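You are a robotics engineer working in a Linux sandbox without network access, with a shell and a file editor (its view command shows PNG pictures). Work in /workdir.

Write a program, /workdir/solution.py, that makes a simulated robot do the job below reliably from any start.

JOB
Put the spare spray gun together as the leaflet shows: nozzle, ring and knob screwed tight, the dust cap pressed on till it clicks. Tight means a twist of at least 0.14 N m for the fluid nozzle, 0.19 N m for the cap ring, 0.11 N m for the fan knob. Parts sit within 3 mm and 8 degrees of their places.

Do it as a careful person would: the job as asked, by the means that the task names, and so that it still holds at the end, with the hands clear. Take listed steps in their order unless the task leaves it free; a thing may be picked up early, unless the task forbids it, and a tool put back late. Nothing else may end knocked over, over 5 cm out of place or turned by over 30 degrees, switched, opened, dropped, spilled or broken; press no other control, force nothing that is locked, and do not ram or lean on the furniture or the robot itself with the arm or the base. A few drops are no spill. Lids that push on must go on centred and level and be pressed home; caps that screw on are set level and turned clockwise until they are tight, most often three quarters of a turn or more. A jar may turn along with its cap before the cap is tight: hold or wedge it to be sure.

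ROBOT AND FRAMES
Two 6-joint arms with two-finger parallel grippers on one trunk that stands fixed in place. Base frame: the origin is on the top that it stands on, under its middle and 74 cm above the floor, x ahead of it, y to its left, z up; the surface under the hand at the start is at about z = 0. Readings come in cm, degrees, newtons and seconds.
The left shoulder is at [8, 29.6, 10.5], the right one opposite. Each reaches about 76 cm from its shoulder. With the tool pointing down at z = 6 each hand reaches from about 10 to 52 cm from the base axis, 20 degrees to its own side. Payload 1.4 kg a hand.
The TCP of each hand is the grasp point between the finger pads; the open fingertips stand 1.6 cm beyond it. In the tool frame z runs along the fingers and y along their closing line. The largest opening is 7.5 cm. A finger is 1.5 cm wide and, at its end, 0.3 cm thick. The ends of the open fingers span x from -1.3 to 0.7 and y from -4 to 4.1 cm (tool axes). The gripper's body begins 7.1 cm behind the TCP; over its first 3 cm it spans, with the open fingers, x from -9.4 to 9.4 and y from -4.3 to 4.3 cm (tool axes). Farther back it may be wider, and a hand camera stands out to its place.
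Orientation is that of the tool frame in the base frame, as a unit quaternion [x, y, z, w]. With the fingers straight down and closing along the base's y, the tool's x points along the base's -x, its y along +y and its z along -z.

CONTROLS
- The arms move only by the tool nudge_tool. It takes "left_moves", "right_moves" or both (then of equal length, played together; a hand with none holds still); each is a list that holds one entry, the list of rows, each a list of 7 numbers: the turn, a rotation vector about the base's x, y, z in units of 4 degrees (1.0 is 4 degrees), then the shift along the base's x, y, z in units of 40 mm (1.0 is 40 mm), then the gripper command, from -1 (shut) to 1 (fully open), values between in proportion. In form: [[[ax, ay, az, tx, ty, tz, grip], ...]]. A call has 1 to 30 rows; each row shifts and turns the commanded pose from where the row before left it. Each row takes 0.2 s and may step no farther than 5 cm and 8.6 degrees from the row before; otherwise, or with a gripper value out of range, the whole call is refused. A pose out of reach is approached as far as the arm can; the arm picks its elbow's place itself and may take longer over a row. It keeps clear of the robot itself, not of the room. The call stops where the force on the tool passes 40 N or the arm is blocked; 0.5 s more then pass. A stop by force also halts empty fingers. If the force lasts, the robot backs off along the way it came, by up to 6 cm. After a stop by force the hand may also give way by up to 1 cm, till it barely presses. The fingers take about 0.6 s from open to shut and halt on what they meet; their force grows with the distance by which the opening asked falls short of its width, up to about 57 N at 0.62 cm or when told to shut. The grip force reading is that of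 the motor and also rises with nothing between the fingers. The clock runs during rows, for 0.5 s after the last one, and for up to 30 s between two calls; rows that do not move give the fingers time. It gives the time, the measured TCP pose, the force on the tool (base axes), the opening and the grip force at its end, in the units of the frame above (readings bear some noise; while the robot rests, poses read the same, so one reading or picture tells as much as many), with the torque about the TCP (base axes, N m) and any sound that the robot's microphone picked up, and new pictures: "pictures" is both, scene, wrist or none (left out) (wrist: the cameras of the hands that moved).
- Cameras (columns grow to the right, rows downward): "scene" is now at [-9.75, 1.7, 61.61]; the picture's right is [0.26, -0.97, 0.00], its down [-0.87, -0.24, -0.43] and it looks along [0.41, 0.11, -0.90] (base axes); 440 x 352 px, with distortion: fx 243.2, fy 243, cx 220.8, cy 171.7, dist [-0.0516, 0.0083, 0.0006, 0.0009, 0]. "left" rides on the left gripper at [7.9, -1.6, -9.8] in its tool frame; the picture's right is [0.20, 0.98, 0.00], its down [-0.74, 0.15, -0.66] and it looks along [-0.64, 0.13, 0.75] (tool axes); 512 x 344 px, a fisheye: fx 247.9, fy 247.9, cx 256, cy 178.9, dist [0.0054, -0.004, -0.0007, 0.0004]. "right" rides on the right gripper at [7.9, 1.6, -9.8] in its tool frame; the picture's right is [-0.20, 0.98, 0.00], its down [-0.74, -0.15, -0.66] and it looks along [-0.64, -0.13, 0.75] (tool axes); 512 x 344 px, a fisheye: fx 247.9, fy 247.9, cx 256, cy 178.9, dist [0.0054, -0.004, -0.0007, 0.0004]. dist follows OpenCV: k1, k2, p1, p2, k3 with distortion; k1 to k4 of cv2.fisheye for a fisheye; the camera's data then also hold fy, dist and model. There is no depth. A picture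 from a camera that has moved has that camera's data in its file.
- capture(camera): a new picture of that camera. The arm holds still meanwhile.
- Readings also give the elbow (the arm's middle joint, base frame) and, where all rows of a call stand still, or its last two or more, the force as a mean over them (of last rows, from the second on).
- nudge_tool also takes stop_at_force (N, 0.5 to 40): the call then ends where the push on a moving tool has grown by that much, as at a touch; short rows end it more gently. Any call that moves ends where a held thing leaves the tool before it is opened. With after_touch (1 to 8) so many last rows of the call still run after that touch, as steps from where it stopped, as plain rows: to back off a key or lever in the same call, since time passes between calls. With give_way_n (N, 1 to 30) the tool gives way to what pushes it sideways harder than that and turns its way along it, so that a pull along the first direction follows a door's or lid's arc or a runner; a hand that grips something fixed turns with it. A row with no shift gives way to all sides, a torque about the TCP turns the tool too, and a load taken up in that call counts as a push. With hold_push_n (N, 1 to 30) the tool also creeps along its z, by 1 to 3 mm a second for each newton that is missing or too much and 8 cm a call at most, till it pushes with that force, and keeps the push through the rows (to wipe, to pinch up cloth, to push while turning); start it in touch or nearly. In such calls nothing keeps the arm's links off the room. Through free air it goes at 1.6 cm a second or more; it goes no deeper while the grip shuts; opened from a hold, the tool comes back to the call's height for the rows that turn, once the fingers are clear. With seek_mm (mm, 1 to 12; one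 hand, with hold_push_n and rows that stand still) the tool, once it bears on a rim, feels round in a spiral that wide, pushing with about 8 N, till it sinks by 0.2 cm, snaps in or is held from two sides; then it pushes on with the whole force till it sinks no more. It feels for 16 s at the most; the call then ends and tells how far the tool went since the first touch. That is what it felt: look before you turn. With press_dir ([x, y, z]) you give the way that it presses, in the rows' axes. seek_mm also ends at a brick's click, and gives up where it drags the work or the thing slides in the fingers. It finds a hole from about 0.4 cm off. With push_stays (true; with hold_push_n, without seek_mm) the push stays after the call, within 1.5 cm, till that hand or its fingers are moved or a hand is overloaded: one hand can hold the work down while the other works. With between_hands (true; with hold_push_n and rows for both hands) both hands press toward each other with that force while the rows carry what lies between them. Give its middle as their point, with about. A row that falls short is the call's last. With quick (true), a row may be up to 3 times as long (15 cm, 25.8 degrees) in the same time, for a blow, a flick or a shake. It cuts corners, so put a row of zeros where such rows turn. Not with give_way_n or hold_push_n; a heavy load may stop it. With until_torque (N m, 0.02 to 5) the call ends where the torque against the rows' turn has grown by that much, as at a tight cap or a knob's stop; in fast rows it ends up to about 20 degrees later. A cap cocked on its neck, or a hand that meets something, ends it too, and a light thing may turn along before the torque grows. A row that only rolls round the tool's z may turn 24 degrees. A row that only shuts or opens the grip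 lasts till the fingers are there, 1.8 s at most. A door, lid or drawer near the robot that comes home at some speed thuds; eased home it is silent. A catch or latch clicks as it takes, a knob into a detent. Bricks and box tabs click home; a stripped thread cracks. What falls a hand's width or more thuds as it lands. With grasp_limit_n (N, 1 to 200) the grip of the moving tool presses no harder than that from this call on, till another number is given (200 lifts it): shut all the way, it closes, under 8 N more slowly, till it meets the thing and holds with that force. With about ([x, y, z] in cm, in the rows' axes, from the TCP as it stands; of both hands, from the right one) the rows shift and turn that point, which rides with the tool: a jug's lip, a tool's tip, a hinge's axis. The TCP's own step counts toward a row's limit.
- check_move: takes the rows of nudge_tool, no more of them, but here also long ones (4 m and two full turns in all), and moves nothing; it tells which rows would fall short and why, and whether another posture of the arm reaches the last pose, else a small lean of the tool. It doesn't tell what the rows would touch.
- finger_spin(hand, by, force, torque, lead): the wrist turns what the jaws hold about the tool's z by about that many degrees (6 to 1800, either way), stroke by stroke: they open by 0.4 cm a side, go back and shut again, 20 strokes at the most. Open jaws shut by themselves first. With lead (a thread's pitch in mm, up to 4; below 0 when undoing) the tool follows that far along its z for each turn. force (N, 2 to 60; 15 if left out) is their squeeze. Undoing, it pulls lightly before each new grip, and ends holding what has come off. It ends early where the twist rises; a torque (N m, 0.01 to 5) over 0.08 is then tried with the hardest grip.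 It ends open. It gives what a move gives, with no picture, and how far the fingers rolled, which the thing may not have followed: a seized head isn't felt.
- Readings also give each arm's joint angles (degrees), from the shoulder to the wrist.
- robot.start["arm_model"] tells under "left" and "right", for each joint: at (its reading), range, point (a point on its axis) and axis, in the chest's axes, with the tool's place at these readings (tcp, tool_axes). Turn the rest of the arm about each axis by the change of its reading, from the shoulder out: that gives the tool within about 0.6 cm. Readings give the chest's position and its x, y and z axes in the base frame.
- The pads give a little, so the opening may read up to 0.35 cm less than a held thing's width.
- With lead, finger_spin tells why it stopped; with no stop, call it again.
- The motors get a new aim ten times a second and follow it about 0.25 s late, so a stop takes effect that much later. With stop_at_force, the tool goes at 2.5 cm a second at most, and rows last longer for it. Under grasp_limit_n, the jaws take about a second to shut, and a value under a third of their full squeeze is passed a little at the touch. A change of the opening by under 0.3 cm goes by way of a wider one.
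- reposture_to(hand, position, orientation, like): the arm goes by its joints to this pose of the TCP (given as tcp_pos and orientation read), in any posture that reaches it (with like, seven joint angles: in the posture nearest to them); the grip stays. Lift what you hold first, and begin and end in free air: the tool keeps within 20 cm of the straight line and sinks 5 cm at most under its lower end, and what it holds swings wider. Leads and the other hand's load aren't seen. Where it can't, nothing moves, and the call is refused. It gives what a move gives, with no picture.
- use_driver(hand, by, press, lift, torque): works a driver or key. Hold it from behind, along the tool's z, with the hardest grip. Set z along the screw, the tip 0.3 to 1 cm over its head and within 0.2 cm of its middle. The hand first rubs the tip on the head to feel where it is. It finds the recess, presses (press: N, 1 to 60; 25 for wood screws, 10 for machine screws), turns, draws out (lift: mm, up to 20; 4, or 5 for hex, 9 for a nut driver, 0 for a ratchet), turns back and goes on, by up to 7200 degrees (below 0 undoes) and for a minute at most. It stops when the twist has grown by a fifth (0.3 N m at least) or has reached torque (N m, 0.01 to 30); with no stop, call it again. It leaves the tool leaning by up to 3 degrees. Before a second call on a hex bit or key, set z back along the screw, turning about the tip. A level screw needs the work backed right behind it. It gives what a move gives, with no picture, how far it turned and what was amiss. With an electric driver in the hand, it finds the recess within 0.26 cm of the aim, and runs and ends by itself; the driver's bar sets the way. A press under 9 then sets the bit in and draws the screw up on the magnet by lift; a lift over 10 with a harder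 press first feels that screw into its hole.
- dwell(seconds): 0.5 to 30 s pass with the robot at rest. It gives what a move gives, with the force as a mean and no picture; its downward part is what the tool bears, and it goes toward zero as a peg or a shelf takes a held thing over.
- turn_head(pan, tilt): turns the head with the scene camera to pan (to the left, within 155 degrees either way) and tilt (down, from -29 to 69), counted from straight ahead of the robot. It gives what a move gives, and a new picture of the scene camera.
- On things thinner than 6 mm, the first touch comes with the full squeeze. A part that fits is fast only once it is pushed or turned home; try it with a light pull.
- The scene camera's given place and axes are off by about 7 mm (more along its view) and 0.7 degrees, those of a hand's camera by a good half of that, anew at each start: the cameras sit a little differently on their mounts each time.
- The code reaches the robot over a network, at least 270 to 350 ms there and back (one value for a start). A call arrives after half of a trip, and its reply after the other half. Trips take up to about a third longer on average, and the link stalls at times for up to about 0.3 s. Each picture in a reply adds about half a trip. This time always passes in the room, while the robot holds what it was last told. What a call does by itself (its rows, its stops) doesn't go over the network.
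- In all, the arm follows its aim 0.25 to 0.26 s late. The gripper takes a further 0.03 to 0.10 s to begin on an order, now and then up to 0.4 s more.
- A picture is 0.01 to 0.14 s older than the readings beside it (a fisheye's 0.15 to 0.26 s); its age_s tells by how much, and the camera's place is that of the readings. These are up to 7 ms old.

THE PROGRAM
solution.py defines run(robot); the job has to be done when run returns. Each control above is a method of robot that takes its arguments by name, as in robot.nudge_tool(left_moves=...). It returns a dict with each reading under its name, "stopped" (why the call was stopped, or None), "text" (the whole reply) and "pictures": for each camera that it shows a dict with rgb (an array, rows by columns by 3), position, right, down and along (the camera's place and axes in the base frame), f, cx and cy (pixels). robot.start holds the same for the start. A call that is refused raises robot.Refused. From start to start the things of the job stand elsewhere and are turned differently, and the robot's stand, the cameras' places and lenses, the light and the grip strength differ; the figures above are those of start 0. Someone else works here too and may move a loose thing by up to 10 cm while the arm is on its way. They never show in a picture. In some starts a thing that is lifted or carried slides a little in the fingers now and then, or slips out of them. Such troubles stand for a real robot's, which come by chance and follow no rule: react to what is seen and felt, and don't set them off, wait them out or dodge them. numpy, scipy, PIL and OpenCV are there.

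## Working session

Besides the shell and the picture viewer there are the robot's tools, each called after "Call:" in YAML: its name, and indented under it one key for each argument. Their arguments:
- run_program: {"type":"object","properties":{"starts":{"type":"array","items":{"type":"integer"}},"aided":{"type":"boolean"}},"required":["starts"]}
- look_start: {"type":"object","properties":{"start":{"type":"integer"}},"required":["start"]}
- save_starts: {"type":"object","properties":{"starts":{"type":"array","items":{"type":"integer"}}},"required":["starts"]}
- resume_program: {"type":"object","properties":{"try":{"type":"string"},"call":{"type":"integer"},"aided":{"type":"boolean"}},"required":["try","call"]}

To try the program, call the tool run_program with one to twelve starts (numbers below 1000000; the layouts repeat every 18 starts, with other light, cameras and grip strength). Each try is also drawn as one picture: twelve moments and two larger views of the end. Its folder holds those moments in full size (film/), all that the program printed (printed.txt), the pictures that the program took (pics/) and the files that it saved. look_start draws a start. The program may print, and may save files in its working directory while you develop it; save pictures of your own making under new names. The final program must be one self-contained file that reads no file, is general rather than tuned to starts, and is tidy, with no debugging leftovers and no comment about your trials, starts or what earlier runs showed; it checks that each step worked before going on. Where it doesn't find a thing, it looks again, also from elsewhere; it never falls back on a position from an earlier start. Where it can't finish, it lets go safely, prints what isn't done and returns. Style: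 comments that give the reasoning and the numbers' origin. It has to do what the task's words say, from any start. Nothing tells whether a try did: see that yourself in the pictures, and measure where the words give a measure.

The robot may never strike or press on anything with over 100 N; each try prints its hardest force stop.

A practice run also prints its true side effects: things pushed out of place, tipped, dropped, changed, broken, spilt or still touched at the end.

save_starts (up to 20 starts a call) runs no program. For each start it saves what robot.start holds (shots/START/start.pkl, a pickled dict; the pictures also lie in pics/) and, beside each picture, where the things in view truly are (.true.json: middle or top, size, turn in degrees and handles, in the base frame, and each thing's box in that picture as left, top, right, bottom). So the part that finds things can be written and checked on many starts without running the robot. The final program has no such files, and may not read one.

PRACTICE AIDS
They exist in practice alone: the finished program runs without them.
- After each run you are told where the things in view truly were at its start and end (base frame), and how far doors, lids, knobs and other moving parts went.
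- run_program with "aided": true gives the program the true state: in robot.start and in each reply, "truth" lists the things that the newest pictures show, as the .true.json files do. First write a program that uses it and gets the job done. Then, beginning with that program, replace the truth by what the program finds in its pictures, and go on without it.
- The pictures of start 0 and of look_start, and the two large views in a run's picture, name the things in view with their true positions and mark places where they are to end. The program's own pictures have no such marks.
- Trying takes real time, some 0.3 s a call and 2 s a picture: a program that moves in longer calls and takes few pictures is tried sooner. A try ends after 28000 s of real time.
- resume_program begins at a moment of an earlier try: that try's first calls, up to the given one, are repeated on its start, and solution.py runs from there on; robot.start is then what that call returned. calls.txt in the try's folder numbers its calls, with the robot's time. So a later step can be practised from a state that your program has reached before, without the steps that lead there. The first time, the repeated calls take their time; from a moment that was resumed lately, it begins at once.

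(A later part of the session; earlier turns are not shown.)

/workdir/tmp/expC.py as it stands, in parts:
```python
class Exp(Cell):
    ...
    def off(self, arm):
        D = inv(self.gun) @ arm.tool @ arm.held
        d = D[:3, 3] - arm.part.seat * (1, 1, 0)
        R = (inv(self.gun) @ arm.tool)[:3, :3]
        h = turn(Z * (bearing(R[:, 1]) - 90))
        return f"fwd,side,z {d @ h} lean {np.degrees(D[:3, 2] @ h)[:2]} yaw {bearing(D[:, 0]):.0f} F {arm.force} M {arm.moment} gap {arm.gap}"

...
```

```bash
cd /workdir; grep -v -E "\]   (gun|load|look|settled|off) " runs/010_start11/dbg.txt | sed -n '/fluid nozzle [lr]/,$p' | sed -e 's/fwd,side,z//; s/  */ /g; s/, {})//' | cut -c1-175 | grep -v "^\[[0-9]*\] down 1[789].*XX" | head -120
```

```text
[79] fluid nozzle left 20 -73 -54 [ 1. -109.] t 122.3
[88] truth fluid nozzle ([17.5, -5.9, 1.1], [0.0, 2.2], 20.0, 0
[90] gap 1.82 25.4 F [ 0.8 -1.8 0.9] tool err [ 0.05 -0.15 -0.07]
[94] truth fluid nozzle ([17.7, -5.8, 6.2], [5.1, 7.4], 25.0, 1
[108] down 17.20 [ 0.03 -0.05 17.31] lean [-0.09 0.1 ] yaw 81 F [ 0.8 -1.4 2.4] M [-0.04 -0.03 0.02] gap 1.82 {"left joints allow a turn about the tool's z of": [170.0, -70.0]
[109] down 16.90 [-0.09 0.01 16.81] lean [ 0.3 -0.12] yaw 81 F [ 1.3 -2.3 1.1] M [0.05 0.09 0.05] gap 1.82 {"left joints allow a turn about the tool's z of": [170.0, -70.0]}
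[110] down 16.60 [-0.05 0.04 16.8 ] lean [0. 0.1] yaw 81 F [ 0. -4. 4.3] M [ 0.16 -0.03 0.02] gap 1.82 {"left joints allow a turn about the tool's z of": [170.0, -70.0]}
[111] down 16.30 [-0.04 0.03 16.79] lean [-0.46 0.61] yaw 81 F [ 1.1 -3.1 6.5] M [0.19 0.09 0.02] gap 1.82 {"left joints allow a turn about the tool's z of": [170.0, -70.0]}
[111] ['chest position: [0.02, 0.01, 10.51]', 'chest axes: [[1.0, 0.0, 0.0], [0.0, 1.0, 0.0], [0.0, 0.0, 1.0]]', 'head pan, tilt: [-12.1, 55.3]']
[112] truth fluid nozzle ([25.5, 4.0, 17.8], [16.7, 18.9], 80.0, 0
[113] turn 16 lag 0.1 [-0.06 -0.03 16.81] lean [-0.32 0.41] yaw 65 F [ 0.3 -3.1 3.9] M [0.07 0.01 0.07] gap 1.82 25.2 {"left joints allow a turn about the tool's z of": [150.0
[114] truth fluid nozzle ([25.5, 4.0, 17.8], [16.7, 18.9], 64.0, 0
[116] truth fluid nozzle ([25.5, 4.0, 17.8], [16.7, 18.9], 64.0, 0
[118] truth fluid nozzle ([25.5, 4.0, 17.8], [16.7, 18.9], 64.0, 0
[129] calibrated True
[129] air cap right 25 72 60 [100. 20.] t 201.8
[135] truth air cap ([14.7, 7.0, 1.8], [0.0, 3.6], -77.0, 0
[137] gap 3.38 15.8 F [0.1 1. 0.7] tool err [-0.07 -0.08 -0.33]
[141] truth air cap ([14.9, 6.8, 6.4], [4.5, 8.2], -66.0, 0
[154] down 17.30 [ 0.17 -0.05 17.31] lean [-0.47 0.12] yaw 90 F [0.9 1.9 1.6] M [-0.02 0.01 0. ] gap 3.38 {"right joints allow a turn about the tool's z of": [110.0, -130.0]}
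[155] down 17.00 [ 0.2 0.04 17.08] lean [-0.46 0.01] yaw 90 F [1. 1.2 0.4] M [-0.04 0.01 0.05] gap 3.38 {"right joints allow a turn about the tool's z of": [110.0, -130.0]}
[156] down 16.70 [ 0.22 0. 16.79] lean [-0.55 0.14] yaw 90 F [1.2 1.7 1.1] M [0.03 0.04 0.03] gap 3.38 {"right joints allow a turn about the tool's z of": [110.0, -130.0]}
[157] down 16.40 [ 0.25 0.04 16.51] lean [-0.53 -0.3 ] yaw 90 F [2.3 4.1 2.2] M [-0.08 -0.01 0.02] gap 3.38 {"right joints allow a turn about the tool's z of": [110.0, -130.0]
[158] down 16.10 [ 0.27 0. 16.44] lean [-0.68 0.1 ] yaw 90 F [2.9 3. 2.8] M [ 0. 0.06 -0.02] gap 3.38 {"right joints allow a turn about the tool's z of": [110.0, -130.0]}
[159] down 15.80 [ 0.34 0.05 16.41] lean [-1.25 -0.01] yaw 90 F [1.2 2.5 3.5] M [-0.07 0.06 0.05] gap 3.38 {"right joints allow a turn about the tool's z of": [110.0, -130.0]}
[159] ['chest position: [0.02, 0.01, 10.51]', 'chest axes: [[1.0, 0.0, 0.0], [0.0, 1.0, 0.0], [0.0, 0.0, 1.0]]', 'head pan, tilt: [-12.1, 55.3]']
[160] truth air cap ([25.3, 3.9, 18.4], [16.3, 20.6], -86.0, 8
[162] truth air cap ([25.4, 3.9, 18.4], [16.2, 20.6], -86.0, 10
[164] truth air cap ([25.4, 3.9, 18.4], [16.2, 20.6], -86.0, 10
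[165] cap ring left 30 -68 -53 [ 2. -108.] t 179.6
[167] moved? [ 22.85 -29.12 0. ]
[168] cap ring right 30 -32 50 [105. 15.] t 260.7
[177] truth cap ring ([23.0, -29.0, 1.4], [0.0, 2.8], 98.0, 0
[179] gap 4.64 22.0 F [-0.1 0.3 -0.2] tool err [0.08 0.01 0.02]
[183] truth cap ring ([22.9, -29.0, 6.5], [5.0, 7.9], 100.0, 1
[199] down 15.20 [ 0.25 -0.2 15.6 ] lean [-0.78 0.66] yaw -175 F [ 0.5 0.4 10.8] M [-0.04 0.01 -0.03] gap 4.6 {"right joints allow a turn about the tool's z of": [160.0, -80.0
[200] down 14.90 [ 0.27 -0.21 15.56] lean [-0.99 0.8 ] yaw -175 F [ 0.7 -1. 13.2] M [-0.01 -0.08 0. ] gap 4.6 {"right joints allow a turn about the tool's z of": [160.0, -80.0
[200] ['chest position: [0.02, 0.01, 10.51]', 'chest axes: [[1.0, 0.0, 0.0001], [0.0, 1.0, 0.0], [-0.0001, 0.0, 1.0]]', 'head pan, tilt: [-12.1, 55.3]']
[201] truth cap ring ([25.5, 4.0, 17.5], [15.7, 19.4], -131.0, 8
[202] turn 16 lag -0.0 [ 0.35 -0.1 15.71] lean [-1.07 0.4 ] yaw 169 F [ 0.3 0.6 10.6] M [0. 0.06 0.03] gap 4.6 25.4 {"right joints allow a turn about the tool's z of": [140.0,
[203] truth cap ring ([25.5, 4.0, 17.5], [15.7, 19.4], -147.0, 8
[205] truth cap ring ([25.5, 4.0, 17.5], [15.7, 19.4], -147.0, 8
[207] truth cap ring ([25.5, 4.0, 17.5], [15.7, 19.4], -147.0, 8
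[207] dust cap right 30 -125 60 [105. 15.] t 332.4
[214] truth dust cap ([16.4, -37.1, 1.7], [0.0, 3.5], -129.0, 0
[216] gap 3.57 41.8 F [ 1.3 -0.5 1. ] tool err [-0.09 0.02 -0.05]
[220] truth dust cap ([16.5, -37.0, 7.3], [5.5, 9.1], -130.0, 1
[233] down 18.70 [-0.01 -0.03 18.67] lean [ 0.04 -0.01] yaw 150 F [1.5 2.9 3.2] M [-0.07 0.06 0.03] gap 3.57 {"right joints allow a turn about the tool's z of": [120.0, -120.0
[234] down 18.40 [-0.01 0.02 18.67] lean [-0.4 -0.05] yaw 150 F [1.5 2.1 4. ] M [-0.07 0.03 0. ] gap 3.57 {"right joints allow a turn about the tool's z of": [120.0, -120.0]}
[235] down 18.10 [-0.06 0.05 17.71] lean [-0.02 0.07] yaw 150 F [-1. -3.7 -2.6] M [ 0.04 -0.03 0.07] gap 3.57 {"right joints allow a turn about the tool's z of": [120.0, -120.
[236] down 17.80 [-0.06 -0.01 17.73] lean [-0.04 0.02] yaw 150 F [-0.3 -1.2 -0.9] M [-0.02 0.03 0. ] gap 3.57 {"right joints allow a turn about the tool's z of": [120.0, -120.
[237] down 17.50 [-0.06 0.02 17.4 ] lean [ 0.16 -0.1 ] yaw 150 F [0.2 1.9 3.1] M [-0.09 -0.01 -0.03] gap 3.57 {"right joints allow a turn about the tool's z of": [120.0, -120.
[238] down 17.20 [-0.07 0. 17.41] lean [-0.23 -0.05] yaw 150 F [1.3 1.7 3.7] M [-0.06 0.06 0. ] gap 3.57 {"right joints allow a turn about the tool's z of": [120.0, -120.0]}
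[239] down 16.90 [-0.04 0.01 17.38] lean [-0.63 0. ] yaw 150 F [0.6 1.1 7.4] M [-0.15 0.15 0.02] gap 3.57 {"right joints allow a turn about the tool's z of": [120.0, -120.0]}
[240] down 16.60 [-0.03 0.11 17.4 ] lean [-1.23 -0.07] yaw 150 F [ 0.2 -0.1 7.7] M [-0.19 0.16 0.09] gap 3.57 {"right joints allow a turn about the tool's z of": [120.0, -120.
[241] down 16.30 [-0.02 0.04 17.38] lean [-1.53 -0.09] yaw 150 F [-0.3 0.2 7.3] M [-0.26 0.15 -0.03] gap 3.57 {"right joints allow a turn about the tool's z of": [120.0, -120.
[242] down 16.00 [-0.01 0.05 17.39] lean [-1.99 -0.11] yaw 150 F [-1.2 -0.1 8.4] M [-0.21 0.11 -0.01] gap 3.57 {"right joints allow a turn about the tool's z of": [120.0, -120
[243] down 15.70 [ 0.01 0.04 17.4 ] lean [-2.65 -0.02] yaw 150 F [-1.2 -0.1 10.1] M [-0.24 0.13 -0.06] gap 3.57 {"right joints allow a turn about the tool's z of": [120.0, -12
[244] down 15.40 [ 0.04 0.05 17.4 ] lean [-2.93 -0.02] yaw 150 F [-0.2 -1.1 10.8] M [-0.26 0.15 -0.03] gap 3.57 {"right joints allow a turn about the tool's z of": [120.0, -12
[245] down 15.10 [ 0.08 0.09 17.39] lean [-3.38 -0.04] yaw 150 F [-0.1 -2.2 10.8] M [-0.22 0.19 -0.05] gap 3.57 {"right joints allow a turn about the tool's z of": [120.0, -12
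[245] ['chest position: [0.02, 0.01, 10.51]', 'chest axes: [[1.0, 0.0, 0.0001], [0.0, 1.0, 0.0], [-0.0001, 0.0, 1.0]]', 'head pan, tilt: [-12.1, 55.3]']
[246] truth dust cap ([25.5, 4.1, 19.1], [17.3, 20.9], 56.0, 2
[248] truth dust cap ([25.5, 4.1, 19.0], [17.3, 20.7], 56.0, 0
[250] truth dust cap ([25.5, 4.1, 19.0], [17.3, 20.7], 56.0, 0
[250] fan knob right 30 -57 75 [130. 30.] t 395.0
[257] truth fan knob ([16.6, -23.2, 1.1], [0.0, 2.2], 137.0, 0
[259] gap 2.24 25.5 F [0.3 2.1 1.8] tool err [ 0.05 -0.24 -0.04]
[263] truth fan knob ([16.6, -23.5, 6.2], [5.1, 7.3], 137.0, 1
[271] down 13.20 [ 0.05 0.08 13.21] lean [ 0.07 -0.09] yaw -151 F [1.1 0.9 0.2] M [-0.01 0.04 0. ] gap 2.24 {"right joints allow a turn about the tool's z of": [200.0, -40.0]}
[272] down 12.90 [-0. 0.02 13.06] lean [-0.02 0.09] yaw -151 F [-0.1 1.5 1.6] M [-0.02 0.02 -0.06] gap 2.24 {"right joints allow a turn about the tool's z of": [200.0, -40.0]}
[273] down 12.60 [ 0.04 -0.02 12.7 ] lean [-0.13 0.06] yaw -151 F [0.6 1. 0.6] M [-0.16 -0.01 -0.02] gap 2.24 {"right joints allow a turn about the tool's z of": [200.0, -40.0
[274] down 12.30 [ 0.03 -0.03 12.7 ] lean [-0.28 0.55] yaw -151 F [3.9 2.9 3.7] M [-0.13 0.16 0.03] gap 2.24 {"right joints allow a turn about the tool's z of": [200.0, -40.0]
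[275] down 12.00 [ 0.07 -0.05 12.69] lean [-0.38 0.71] yaw -151 F [ 1.2 -0.1 6.2] M [-0.18 0.08 0. ] gap 2.24 {"right joints allow a turn about the tool's z of": [200.0, -40.0
[275] ['chest position: [0.02, 0.01, 10.51]', 'chest axes: [[1.0, 0.0, 0.0], [0.0, 1.0, 0.0], [0.0, 0.0, 1.0]]', 'head pan, tilt: [-12.1, 55.3]']
[276] truth fan knob ([25.5, -2.6, 13.7], [12.6, 14.8], -45.0, 0
[277] turn 16 lag 0.5 [ 0.19 -0.08 12.65] lean [-0.56 0.48] yaw -166 F [2.2 0.1 1.4] M [ 0.06 -0.01 0.05] gap 2.24 24.3 {"right joints allow a turn about the tool's z of": [18
[278] truth fan knob ([25.5, -2.6, 13.7], [12.6, 14.8], -61.0, 0
[280] truth fan knob ([25.5, -2.6, 13.7], [12.6, 14.8], -61.0, 0
[282] truth fan knob ([25.5, -2.6, 13.7], [12.6, 14.8], -61.0, 0
```

```bash
cd /workdir; ls; ls src tmp; wc -l src/*.py; cat build.sh
```

```text
__pycache__
build.sh
pics
runs
shots
solution.py
src
start0
tmp
src:
a_geom.py
b_fit.py
c_shapes.py
d_parts.py
e_kin.py
f_room.py
g_find.py
h_arm.py
i_cell.py
j_plan.py

tmp:
_all.py
a.png
arm0.py
b.png
ba.py
base.py
c1.py
cam.py
crop.py
dims.py
dry.py
expA.py
expB.py
expC.py
f1.py
f2.py
f3.py
f4.py
f5.py
g1.pkl
gp.pkl
k1.pkl
k1.py
k10.py
k2.pkl
k2.py
k3.py
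k4.py
k5.py
k6.py
k7.py
k8.py
k9.py
k_0_left.png
k_0_right.png
k_10_left.png
k_10_right.png
k_17_left.png
k_17_right.png
k_2_left.png
k_2_right.png
k_7_left.png
k_7_right.png
k_9_left.png
k_9_right.png
kin.py
leaf.txt
logged.py
m0.png
m1.png
mo.py
mont.py
o.txt
p1.py
p2.py
sh.py
t1.py
t10.py
t2.py
t3.py
t4.py
t5.py
t6.py
t6b.py
t7.py
t8.py
t9.py
v.py
views.pkl
  207 src/a_geom.py
  154 src/b_fit.py
   97 src/c_shapes.py
   52 src/d_parts.py
   91 src/e_kin.py
   72 src/f_room.py
  231 src/g_find.py
  232 src/h_arm.py
  188 src/i_cell.py
   44 src/j_plan.py
 1368 total
#!/bin/bash
# usage: build.sh [extra files]
cd /workdir; cat src/[a-y]_*.py "$@" > solution.py; python -m py_compile solution.py && wc -l solution.py
```

```bash
cd /workdir; cat src/a_geom.py src/b_fit.py src/c_shapes.py src/d_parts.py
```

```text
from functools import lru_cache

import cv2
import numpy as np
from scipy.sparse.csgraph import dijkstra
from scipy.spatial import ConvexHull
from scipy.spatial.distance import cdist
from scipy.spatial.transform import Rotation

X, Y, Z = np.eye(3)


# ---------------------------------------------------------------- poses (4 x 4, cm)

def vec(*values):
    return np.array(values, float)


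def unit(v):
    return v / (np.linalg.norm(v, axis=-1, keepdims=True) + 1e-12)


def turn(rotvec_deg):
    return Rotation.from_rotvec(rotvec_deg, degrees=True).as_matrix()


def rotvec(R):
    return Rotation.from_matrix(R[:3, :3]).as_rotvec(degrees=True)


def pose(p=(0, 0, 0), R=np.eye(3)):
    T = np.eye(4)
    T[:3, :3], T[:3, 3] = R, p
    return T


def inv(T):
    return pose(-T[:3, :3].T @ T[:3, 3], T[:3, :3].T)


def apply(T, points):
    return np.asarray(points, float) @ T[:3, :3].T + T[:3, 3]


def shifted(T, d):
    return pose(T[:3, 3] + d, T[:3, :3])


def about(point, rotvec_deg):
    """The motion that turns everything about a point."""
    R = turn(rotvec_deg)
    return pose(point - R @ point, R)


def bearing(v):
    return np.degrees(np.arctan2(v[1], v[0]))


def wrap(angle, period=360.0):
    return (angle + period / 2) % period - period / 2


def angle_between(a, b):
    return np.degrees(np.arccos(np.clip(unit(a) @ unit(b), -1, 1)))


def swing(a, b):
    """The shortest rotation vector that takes direction a to b."""
    return unit(np.cross(a, b)) * angle_between(a, b)


# ---------------------------------------------------------------- pictures

class Picture:
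    """One picture with its lens. T is the camera's pose as the robot reads it."""

    def __init__(self, data):
        u, _, v = np.linalg.svd(np.array([data["right"], data["down"], data["along"]], float).T)
        self.T = pose(data["position"], u @ v)
        self.f = vec(data["f"], data.get("fy", data["f"]))
        self.c = vec(data["cx"], data["cy"])
        self.k = np.array(data["dist"], float)
        self.fisheye = data["model"] == "fisheye"
        self.rgb = np.ascontiguousarray(data["rgb"]).astype(np.float32)
        self.size = vec(*self.rgb.shape[1::-1])

    def project(self, points):
        """Pixels of points that are given in the camera's frame."""
        x, y, z = np.moveaxis(points, -1, 0)
        k = self.k
        if self.fisheye:
            r = np.hypot(x, y) + 1e-12
            t = np.arctan2(r, z)
            s = np.minimum(t * t, 2.0)
            g = t * (1 + s * (k[0] + s * (k[1] + s * (k[2] + s * k[3])))) / r
            return np.stack([x * g, y * g], -1) * self.f + self.c
        x, y = x / np.maximum(z, 1e-3), y / np.maximum(z, 1e-3)
        s = np.minimum(x * x + y * y, 3.0)
        g = 1 + s * (k[0] + s * (k[1] + s * k[4]))
        return np.stack([x * g + 2 * k[2] * x * y + k[3] * (s + 2 * x * x),
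                         y * g + k[2] * (s + 2 * y * y) + 2 * k[3] * x * y], -1) * self.f + self.c

    def rays(self, pixels):
        """Unit rays in the camera's frame: the projection, undone step by step."""
        goal = (np.asarray(pixels, float) - self.c) / self.f
        m = goal.copy()
        for _ in range(3 if self.fisheye else 8):
            r = np.linalg.norm(m, axis=-1, keepdims=True) + 1e-12
            ray = (np.concatenate([m * np.sin(r) / r, np.cos(r)], -1) if self.fisheye
                   else unit(np.concatenate([m, np.ones_like(r)], -1)))
            m = m + goal - (self.project(ray) - self.c) / self.f
        return ray

    def inside(self, pixels, border=3):
        """The fisheye's round frame lies 262 px from the picture's middle."""
        ok = np.all((pixels > border) & (pixels < self.size - 1 - border), -1)
        return ok & (np.linalg.norm(pixels - self.c, axis=-1) < 255) if self.fisheye else ok

    def sample(self, pixels, image=None):
        image = self.rgb if image is None else image
        grid = pixels.reshape(-1, pixels.shape[-2] if pixels.ndim > 2 else 1, 2).astype(np.float32)
        values = cv2.remap(image, grid, None, cv2.INTER_CUBIC, borderMode=cv2.BORDER_REPLICATE)
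        return values.reshape(pixels.shape[:-1] + image.shape[2:])


# ---------------------------------------------------------------- shapes

class Solid:
    """A convex piece of one material. Its outline is traced unless it only hides things."""

    def __init__(self, points, material, traced=True):
        hull = ConvexHull(points)
        self.points = np.asarray(points, float)[hull.vertices]
        self.planes = np.unique(hull.equations.round(5), axis=0)
        self.middle = self.points.mean(0)
        self.radius = np.linalg.norm(self.points - self.middle, axis=1).max()
        self.material, self.traced = material, traced

    def depth(self, eye, rays):
        """How far each ray from the eye goes till it enters; infinite where it misses."""
        out = np.full(len(rays), np.inf)
        near = np.linalg.norm(np.cross(rays, self.middle - eye), axis=1) < self.radius
        if near.any():
            slope = rays[near] @ self.planes[:, :3].T
            t = -(self.planes[:, :3] @ eye + self.planes[:, 3]) / np.where(np.abs(slope) < 1e-9, 1e-9, slope)
            enter = np.where(slope < -1e-9, t, -np.inf).max(1)
            leave = np.where(slope < -1e-9, np.inf, t).min(1)
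            out[near] = np.where((enter < leave) & (enter > 0), enter, np.inf)
        return out

    def outline(self, eye):
        """The corners of the silhouette as the eye sees it, in their order."""
        w = unit(self.middle - eye)
        u = unit(np.cross(w, X if abs(w[0]) < 0.8 else Y))
        d = self.points - eye
        flat = np.stack([d @ u, d @ np.cross(w, u)], -1) / np.maximum(d @ w, 1e-3)[:, None]
        return self.points[cv2.convexHull((1000 * flat).astype(np.float32), returnPoints=False)[:, 0]]


class Mark:
    """A closed line on a flat face: the rim of a hole or of a label."""

    def __init__(self, points, normal, material):
        self.points, self.normal, self.material = np.asarray(points, float), np.asarray(normal, float), material
        self.middle = self.points.mean(0)


def circle(radius, z, n=40, at=(0, 0)):
    a = np.arange(n) * 2 * np.pi / n
    return np.stack([at[0] + radius * np.cos(a), at[1] + radius * np.sin(a), np.full(n, z)], -1)


def lathe(profile, material, n=40, at=(0, 0), traced=True):
    """A turned piece from its (radius, height) corners."""
    return Solid(np.vstack([circle(r, z, n, at) for r, z in profile]), material, traced)


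def block(xs, ys, zs, material, bevel=0.0, traced=True):
    """A box whose edges are rounded with the given radius."""
    round_ = np.unique(unit(vec(*np.ndindex(3, 3, 3))[1:]).round(6), axis=0) if bevel else np.zeros((1, 3))
    low, high = np.array([xs, ys, zs], float).T
    corners = [np.where(side, high - bevel, low + bevel) + bevel * round_ * np.where(side, 1, -1)
               for side in np.ndindex(2, 2, 2)]
    return Solid(np.vstack(corners), material, traced)


def box(xs, ys, zs, frame=np.eye(4)):
    """An obstacle: its pose, its half sizes, and a radius that is added sideways."""
    low, high = np.array([xs, ys, zs], float).T
    return frame @ pose((low + high) / 2), (high - low) / 2, 0.0


def pillar(radius, zs, at=(0, 0)):
    return pose((at[0], at[1], np.mean(zs))), vec(0, 0, (zs[1] - zs[0]) / 2), radius


def first_hit(scene, rays):
    """Depth, and piece, that each ray meets first. A scene lists (pieces, pose in the camera's frame)."""
    depth, hit = np.full(len(rays), np.inf), np.full(len(rays), None)
    for pieces, T in scene:
        eye, local = inv(T)[:3, 3], rays @ T[:3, :3]
        for piece in pieces:
            if isinstance(piece, Solid):
                d = piece.depth(eye, local)
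                hit[d < depth] = piece
                depth = np.minimum(depth, d)
    return depth, hit


# ---------------------------------------------------------------- fitting shapes to edges

class Contour:
    """Points along the visible edges of a shape, with their outward normals in the picture."""

    def __init__(self, picture, pieces, T, others=(), spacing=2.5):
        eye = inv(T)[:3, 3]
        points, tangents, owners = [np.zeros((0, 3))], [np.zeros((0, 3))], []
        for piece in pieces:
            if isinstance(piece, Solid):
                if not piece.traced:
                    continue
                corners = piece.outline(eye)
            elif unit(eye - piece.middle) @ piece.normal > 0.2:
                corners = piece.points
            else:
                continue
            corners = np.vstack([corners, corners[:1]])
            rays = unit(corners - eye)
            along = np.r_[0, np.cumsum(np.linalg.norm(np.diff(rays, axis=0), axis=1))] * picture.f[0]
            at = np.arange(0.5, max(along[-1] // spacing, 16)) * along[-1] / max(along[-1] // spacing, 16)
            i = np.searchsorted(along, at) - 1
            step = corners[i + 1] - corners[i]
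            points.append(corners[i] + step * ((at - along[i]) / (along[i + 1] - along[i]))[:, None])
            outward = np.cross(rays[0], rays[1]) @ (piece.middle - eye) < 0
            tangents.append(unit(step) * (1 if outward else -1))
            owners += [piece] * len(at)
        points, tangents, owners = np.vstack(points), np.vstack(tangents), np.array(owners, object)
        seen = apply(T, points)
        pixels = picture.project(seen)
        t = unit(picture.project(apply(T, points + 0.01 * tangents)) - pixels)
        normals = np.stack([-t[:, 1], t[:, 0]], -1)
        # An edge counts where its own piece shows just inside it, and other material just outside.
        scene = [(pieces, T), *others]
        distance = np.linalg.norm(seen, axis=1)
        inner_depth, inner = first_hit(scene, picture.rays(pixels - 0.8 * normals))
        outer_depth, outer = first_hit(scene, picture.rays(pixels + 1.8 * normals))
        keep = picture.inside(pixels)
        for i, piece in enumerate(owners):
            if isinstance(piece, Solid):
                keep[i] &= inner[i] is piece and outer_depth[i] > distance[i] - 0.6
                keep[i] &= outer[i] is None or outer[i].material != piece.material
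            else:
                keep[i] &= min(inner_depth[i], outer_depth[i]) > distance[i] - 0.6
        self.points, self.pixels, self.normals = points[keep], pixels[keep], normals[keep]
        self.owners = owners[keep]
        self.materials = np.array([piece.material for piece in self.owners], str)


def edges_along(picture, contour, reach):
    """The four strongest colour steps within reach of each point: offsets (px) and strengths (0 to 1)."""
    steps = np.arange(-reach - 1.5, reach + 1.51, 0.5)
    n = contour.normals[:, None]
    line = contour.pixels[:, None] + steps[:, None] * n
    colours = sum(picture.sample(line + side * n[..., ::-1] * (1, -1)) for side in (-0.9, 0, 0.9)) / 3
    # Steps are judged against the local brightness, so that shade does not hide an edge.
    slope = np.linalg.norm(colours[:, 3:] + colours[:, 2:-1] - colours[:, 1:-2] - colours[:, :-3], axis=-1) / 2
    a, b, c = slope[:, :-2], slope[:, 1:-1], slope[:, 2:]
    offset = (steps[2:-3] + 0.25) + 0.25 * (a - c) / np.minimum(a - 2 * b + c, -1e-6)
    level = b / (9 + 0.04 * colours[:, 2:-3].mean(-1))
    strength = np.where((b > a) & (b >= c), level ** 2 / (1 + level ** 2), 0)
    strength *= np.minimum(1, 1.8 * b / (b.max(1, keepdims=True) + 1e-6)) ** 0.5
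    best = np.argsort(-strength, axis=1)[:, :4]
    return np.take_along_axis(offset, best, 1), np.take_along_axis(strength, best, 1)


def match_edges(offsets, strengths, expected, width):
    """For each point the likeliest edge near its expected offset, and how much to trust it."""
    likely = strengths * np.exp(-0.5 * ((offsets - expected[:, None]) / width) ** 2)
    pick = likely.argmax(1)[:, None]
    top = np.take_along_axis(likely, pick, 1)[:, 0]
    trust = top * top / (likely.sum(1) + 0.08) / (top + 0.25)
    return np.take_along_axis(offsets, pick, 1)[:, 0], trust


def pixel_jacobian(picture, contour, T, pivot):
    """Pixels along each normal for a shift (cm) and a turn (degrees) about the pivot, in the shape's axes."""
    seen = apply(T, contour.points)
    by_shift = np.stack([((picture.project(seen + 0.01 * T[:3, i]) - contour.pixels) * contour.normals).sum(1)
                         for i in range(3)], -1) / 0.01
    return np.hstack([by_shift, np.radians(np.cross(contour.points - pivot, by_shift))])


def moved(T, step, pivot):
    return T @ pose(step[:3]) @ about(pivot, step[3:])


def difference(T0, T, pivot):
    D = inv(T0) @ T
    return np.r_[apply(D, pivot) - pivot, rotvec(D)]


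class Fit:
    """The pose of a shape in a picture that best lays its edges on the picture's.

    spread: how far the pose may be from the prior (three shifts in cm, three turns in degrees).
    support: the share of the outline that lies on an edge; cov: the uncertainty that remains."""

    def __init__(self, picture, pieces, prior, spread, others=(), pivot=(0, 0, 0), start=None, reach=6):
        pivot = np.asarray(pivot, float)
        spread = np.asarray(spread, float)
        stiffness = np.linalg.inv(spread) if spread.ndim == 2 else np.diag(1 / spread ** 2)
        self.T = prior if start is None else start
        self.support, self.count, self.cov = 0.0, 0, np.linalg.inv(stiffness)
        for reach, widths in ((reach, np.geomspace(reach / 2, 1.2, 6)), (3, (1.2, 1, 0.8)), (2, (0.8, 0.7, 0.7))):
            self.contour = Contour(picture, pieces, self.T, others)
            if len(self.contour.points) < 8:
                self.support = 0.0
                return
            offsets, strengths = edges_along(picture, self.contour, reach)
            J = pixel_jacobian(picture, self.contour, self.T, pivot)
            off, step = difference(prior, self.T, pivot), np.zeros(6)
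            for width in np.repeat(widths, 2):
                found, trust = match_edges(offsets, strengths, J @ step, width)
                # Neighbouring points err alike, so each counts as if it were good to 1 px only.
                H = (J.T * trust) @ J + stiffness
                step = np.linalg.solve(H, J.T @ (trust * found) - stiffness @ off)
            self.T = moved(self.T, step, pivot)
        self.errors, self.trust = found - J @ step, trust
        self.support, self.count, self.cov = float(np.mean(np.minimum(trust / 0.5, 1))), len(trust), np.linalg.inv(H)


def slide_to_edges(picture, pieces, T, others=(), reach=24, likeness=None):
    """The pose turned about the camera to where the outline meets most edges: a start for Fit.

    likeness maps a material to a picture of how well each pixel suits it."""
    contour = Contour(picture, pieces, T, others, spacing=3.5)
    if len(contour.points) < 8:
        return T
    soft = cv2.GaussianBlur(picture.rgb, (0, 0), 1.0)
    scale = 9 + 0.04 * soft.mean(-1, keepdims=True)
    gx, gy = (cv2.Sobel(soft, cv2.CV_32F, *d, ksize=3) / 4 / scale for d in ((1, 0), (0, 1)))
    pad = reach + 4
    side = 2 * reach + 1
    gx, gy = (np.pad(g, ((pad, pad), (pad, pad), (0, 0))) for g in (gx, gy))
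    likeness = {name: np.pad(image, pad) for name, image in (likeness or {}).items()}
    score = np.zeros((side, side))

    def window(image, pixel):
        u, v = np.rint(pixel).astype(int) + 4
        return image[v:v + side, u:u + side]

    for pixel, n, material in zip(contour.pixels, contour.normals, contour.materials):
        level = ((window(gx, pixel) * n[0] + window(gy, pixel) * n[1]) ** 2).sum(-1)
        score += level / (1 + level)
        if material in likeness:
            score += window(likeness[material], pixel - 2.5 * n) - window(likeness[material], pixel + 2.5 * n)
    shifts = np.moveaxis(np.mgrid[-reach:reach + 1, -reach:reach + 1], 0, -1)[..., ::-1]
    score *= 1 - 0.1 * (shifts ** 2).sum(-1) / reach ** 2
    shift = shifts[np.unravel_index(score.argmax(), score.shape)]
    middle = contour.pixels.mean(0)
    return pose(R=turn(swing(picture.rays(middle), picture.rays(middle + shift)))) @ T


# ---------------------------------------------------------------- the hand

def nominal_mount(side):
    """The hand camera's pose in the tool's frame, as the robot's description gives it."""
    s = 1 if side == "left" else -1
    right, along = unit(vec(0.203 * s, 0.979, 0)), unit(vec(-0.643, 0.1333 * s, 0.754))
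    down = unit(np.cross(along, right))
    return pose((7.88, -1.6 * s, -9.77), np.array([np.cross(down, along), down, along]).T)


@lru_cache
def fingers(gap):
    """The two blades in the tool's frame; sizes are from their outlines in the hand cameras."""
    pieces = []
    for side in (1, -1):
        def section(z, front, back, inner, outer, back_outer):
            return [(x, side * (gap / 2 + y), z)
                    for x, y in ((front, inner), (front, outer), (back, inner), (back, back_outer))]
        tip = section(1.6, 0.4, -0.62, 0.03, 0.16, 0.16) + section(1.3, 0.7, -0.84, 0.03, 0.2, 0.17)
        bend = section(-1.17, 0.7, -2.66, 0.0, 0.62, 0.3)
        root = section(-4.3, 0.7, -4.96, 0.15, 1.84, 0.6)
        pieces += [Solid(tip + bend, "finger"), Solid(bend + root, "finger")]
    return pieces + [block((-9.4, 1), (-7, 7), (-10, -3.8), "finger", traced=False)]


TIP_BALLS = 12


def hand_balls(gap, camera):
    """Balls (x, y, z, radius) that cover the blades, tips first, the slides, the motor and the camera on its rod."""
    blade = [(0.2, 0.1, 1.3, 0.3), (-0.5, 0.1, 1.2, 0.3), (0.2, 0.2, 0, 0.45), (-1.3, 0.2, 0, 0.45),
             (0.1, 0.4, -1.5, 0.6), (-2.3, 0.3, -1.5, 0.6), (0, 0.8, -3, 0.8), (-3.3, 0.6, -3, 0.8),
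             (-0.2, 1.2, -5, 1.2), (-2.6, 1.2, -5, 1.2), (-5, 1, -5, 1.2),
             (-0.4, 1.2, -7, 1.4), (-3, 1.2, -7, 1.4), (-5.8, 1.2, -7, 1.4), (-8.6, 0.8, -7, 1.3)]
    balls = [(x, side * (gap / 2 + y), z, r) for x, y, z, r in blade for side in (1, -1)]
    balls += [(x, y, -8.6, 1.9) for x in (-8, -5.5, -3, -0.6) for y in (-2.7, 0, 2.7)]
    balls += [(-4.4, 0, z, 3.3) for z in (-12, -15, -18)] + [(-8.4, 0, -11, 1.8)]
    balls += [(x, camera[1], -11.5, 0.9) for x in (1, 3, 5, 7)]
    return np.array(balls + [(*(camera + (1.0, 0, -1.1)), 2.3)])


# ---------------------------------------------------------------- the gun and the leaflet

# The gun's frame: z up its axis from the table, x away from the labels, the FAN arm along -y.
# All sizes were measured by fitting these shapes to hand-camera pictures from many sides.
HEAD_TOP, POST_TOP, NEEDLE_TOP = 15.2, 17.2, 18.3
STUD, ARM_TOP, STUD_TOP = vec(0, -6.7, 0), 12.0, 13.2


def label(x, ys, zs):
    return Mark([(x, ys[0], zs[0]), (x, ys[1], zs[0]), (x, ys[1], zs[1]), (x, ys[0], zs[1])], -X, "label")


GUN = [block((-4.5, 4.5), (-6, 6), (0, 0.65), "iron", 0.08),
       block((-3.2, 3.2), (-3.4, 3.4), (0, 4.75), "iron", 0.4),
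       lathe([(2.08, 4.7), (2.08, 7.8)], "black"),
       block((-2.61, 2.61), (-2.61, 2.61), (7.8, 13.2), "brass", 0.28),
       lathe([(1.89, 13.2), (1.89, HEAD_TOP)], "steel"),
       lathe([(0.46, HEAD_TOP), (0.46, POST_TOP)], "steel", 16),
       lathe([(0.1, POST_TOP), (0.1, NEEDLE_TOP)], "steel", 8, traced=False),
       block((-1.4, 1.4), (-8.05, -2.3), (9.2, ARM_TOP), "steel", 0.2),
       lathe([(0.32, ARM_TOP), (0.32, STUD_TOP)], "steel", 12, at=STUD),
       block((2.6, 4.2), (-1.9, 1.9), (9, 12.5), "pipes", traced=False),
       label(-2.63, (-2, 2), (9.9, 11.08))]
GUN_ROOM = [box((-4.5, 4.5), (-6, 6), (0, 1)), box((-3.5, 3.5), (-3.5, 3.5), (0, 4.8)), pillar(2.2, (4, 8)),
            box((-2.7, 4.4), (-2.7, 2.7), (7.8, 13.2)), box((-1.5, 1.5), (-8.1, 0), (9.2, ARM_TOP)),
            pillar(0.35, (ARM_TOP, STUD_TOP), STUD), pillar(1.9, (13, HEAD_TOP)), pillar(0.5, (15, NEEDLE_TOP))]

# The leaflet's frame: x along its lower edge, y toward its back. The sheet is 42 x 30 cm and leans
# by 30 degrees on a foot. Its print, from dark (#) to blank (.), is what the search looks for.
LEAFLET = Solid([(x, y, z) for x in (-21, 21) for y, z in ((-9.65, 0), (5.5, 26.5), (6, 26.5), (9.65, 0))], "paper")
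LEAFLET_ROOM = [box((-21, 21), (0, 30.6), (-0.4, 0), pose((0, -9.65, 0), turn(X * 60))),
                box((-21, 21), (-1, 9.7), (0, 14))]
LEAFLET_PRINT = (
    ".+.+++.++..+.+++.++..++.++................",
    ".+++.+++++.+++++++...+++++................",
    ".+.......#....+#+#.....+.#....+++#....+#+.",
    ".+.......+...+++++...+...+...+++++...++#+.",
    "...+#+....................................",
    "...###++..................................",
    "...###++...+##......+.......#+......##....",
    "..+####.....+.......+.......+.......#+....",
    ".+######...+++.....+##......++......++....",
    "...++++...++#+++...+##+....+##+....+#++...",
    ".........++++++++.+++++++.+++++....++++++.",
    ".#....##+#....##+#....##+........+++.+++..",
    ".+...++++....+++.+...+.+...+#+............",
    ".................+.........+##............",
    "...+#+......++...+..+......###+#+######+..",
    "...###+....+##...#..#+.....###+#+#####+#+.",
    "...+##......#+...++.+.....+####..######+..",
    "...+##+....+##...+++++...+######..........",
    "..+#+++++..+##+..+++++....+++##...........",
    "+++++++++.++++++++++.+++++++++++++++++++++",
)


# ---------------------------------------------------------------- the parts

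class Part:
    """A part to fit. Its frame has z up its axis from the middle of its underside.

    width: what the fingers close on; tip: how far over the underside the fingertips should end;
    seat: where it ends on the gun; clear: the height from which it may be lowered;
    mouth: the height at which it meets the narrow fit; period: the turn after which it looks the same."""

    def __init__(self, name, colour, pieces, width, tip, seat, clear, mouth, period=0, tight=0.0, stands_at=0.0):
        self.name, self.colour, self.pieces, self.width, self.tip = name, colour, pieces, width, tip
        self.seat, self.clear, self.mouth, self.period = np.asarray(seat, float), clear, mouth, period
        self.tight, self.stands_at = tight, stands_at
        points = np.vstack([piece.points for piece in pieces])
        self.radius, self.height = np.hypot(*points[:, :2].T).max(), points[:, 2].max()
        self.middle = Z * self.height / 2
        self.room = [pillar(self.radius, (0, self.height))]


def drum(radius, low, high, material, chamfer=0.04):
    return lathe([(radius - 0.03, low), (radius, low + 0.03), (radius, high - chamfer), (radius - chamfer, high)],
                 material)


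def hole(radius, z):
    return Mark(circle(radius, z, 20), Z, "hole")


def hexagon(flats, low, high, material):
    """Two of its flats face along x."""
    return Solid(np.vstack([circle(flats / np.sqrt(3), z, 6) for z in (low, high)]) @ turn(Z * 30), material)


BAFFLE = Part("air baffle", "blue", [drum(1.75, 0, 0.8, "blue"), hole(0.55, 0.8)],
              width=3.5, tip=-0.1, seat=Z * HEAD_TOP, clear=NEEDLE_TOP, mouth=POST_TOP, stands_at=1.8)
SEAL = Part("nozzle seal", "white", [drum(1.0, 0, 0.4, "white"), hole(0.54, 0.4)],
            width=2.0, tip=-0.25, seat=Z * 16.0, clear=NEEDLE_TOP, mouth=POST_TOP, stands_at=1.8)
NOZZLE = Part("fluid nozzle", "grey", [hexagon(1.9, 0, 0.95, "grey"), lathe([(0.9, 0.95), (0.33, 2.2)], "grey", 20),
                                       Mark(circle(0.9, 0.95, 20), Z, "seam"), hole(0.17, 2.2)],
              width=1.9, tip=0.15, seat=Z * 16.4, clear=NEEDLE_TOP, mouth=POST_TOP, period=60, tight=0.14)
AIR_CAP = Part("air cap", "red", [drum(1.8, 0, 0.25, "red"), drum(1.5, 0.25, 2.7, "red", 0.08), hole(0.55, 2.7),
                                  *(block((x - 0.22, x + 0.22), (-0.33, 0.33), (2.6, 3.6), "red") for x in (-1.17, 1.17))],
               width=3.0, tip=1.0, seat=Z * 16.0, clear=18.6, mouth=17.3, period=180)
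RING = Part("cap ring", "black", [drum(2.4, 0, 2.8, "black", 0.2), hole(1.6, 2.8)],
            width=4.8, tip=0.9, seat=Z * 14.0, clear=19.6, mouth=HEAD_TOP, tight=0.19)
DUST_CAP = Part("dust cap", "yellow", [drum(1.85, 0, 3.45, "yellow", 0.15)],
                width=3.7, tip=1.5, seat=Z * 17.1, clear=19.6, mouth=18.7)
KNOB = Part("fan knob", "gold", [drum(0.7, 0, 0.8, "gold"), drum(1.2, 0.8, 2.2, "gold", 0.2)],
            width=2.4, tip=0.8, seat=STUD + Z * ARM_TOP, clear=STUD_TOP, mouth=STUD_TOP, tight=0.11)
PARTS = [BAFFLE, SEAL, NOZZLE, AIR_CAP, RING, DUST_CAP, KNOB]      # the leaflet's order
```

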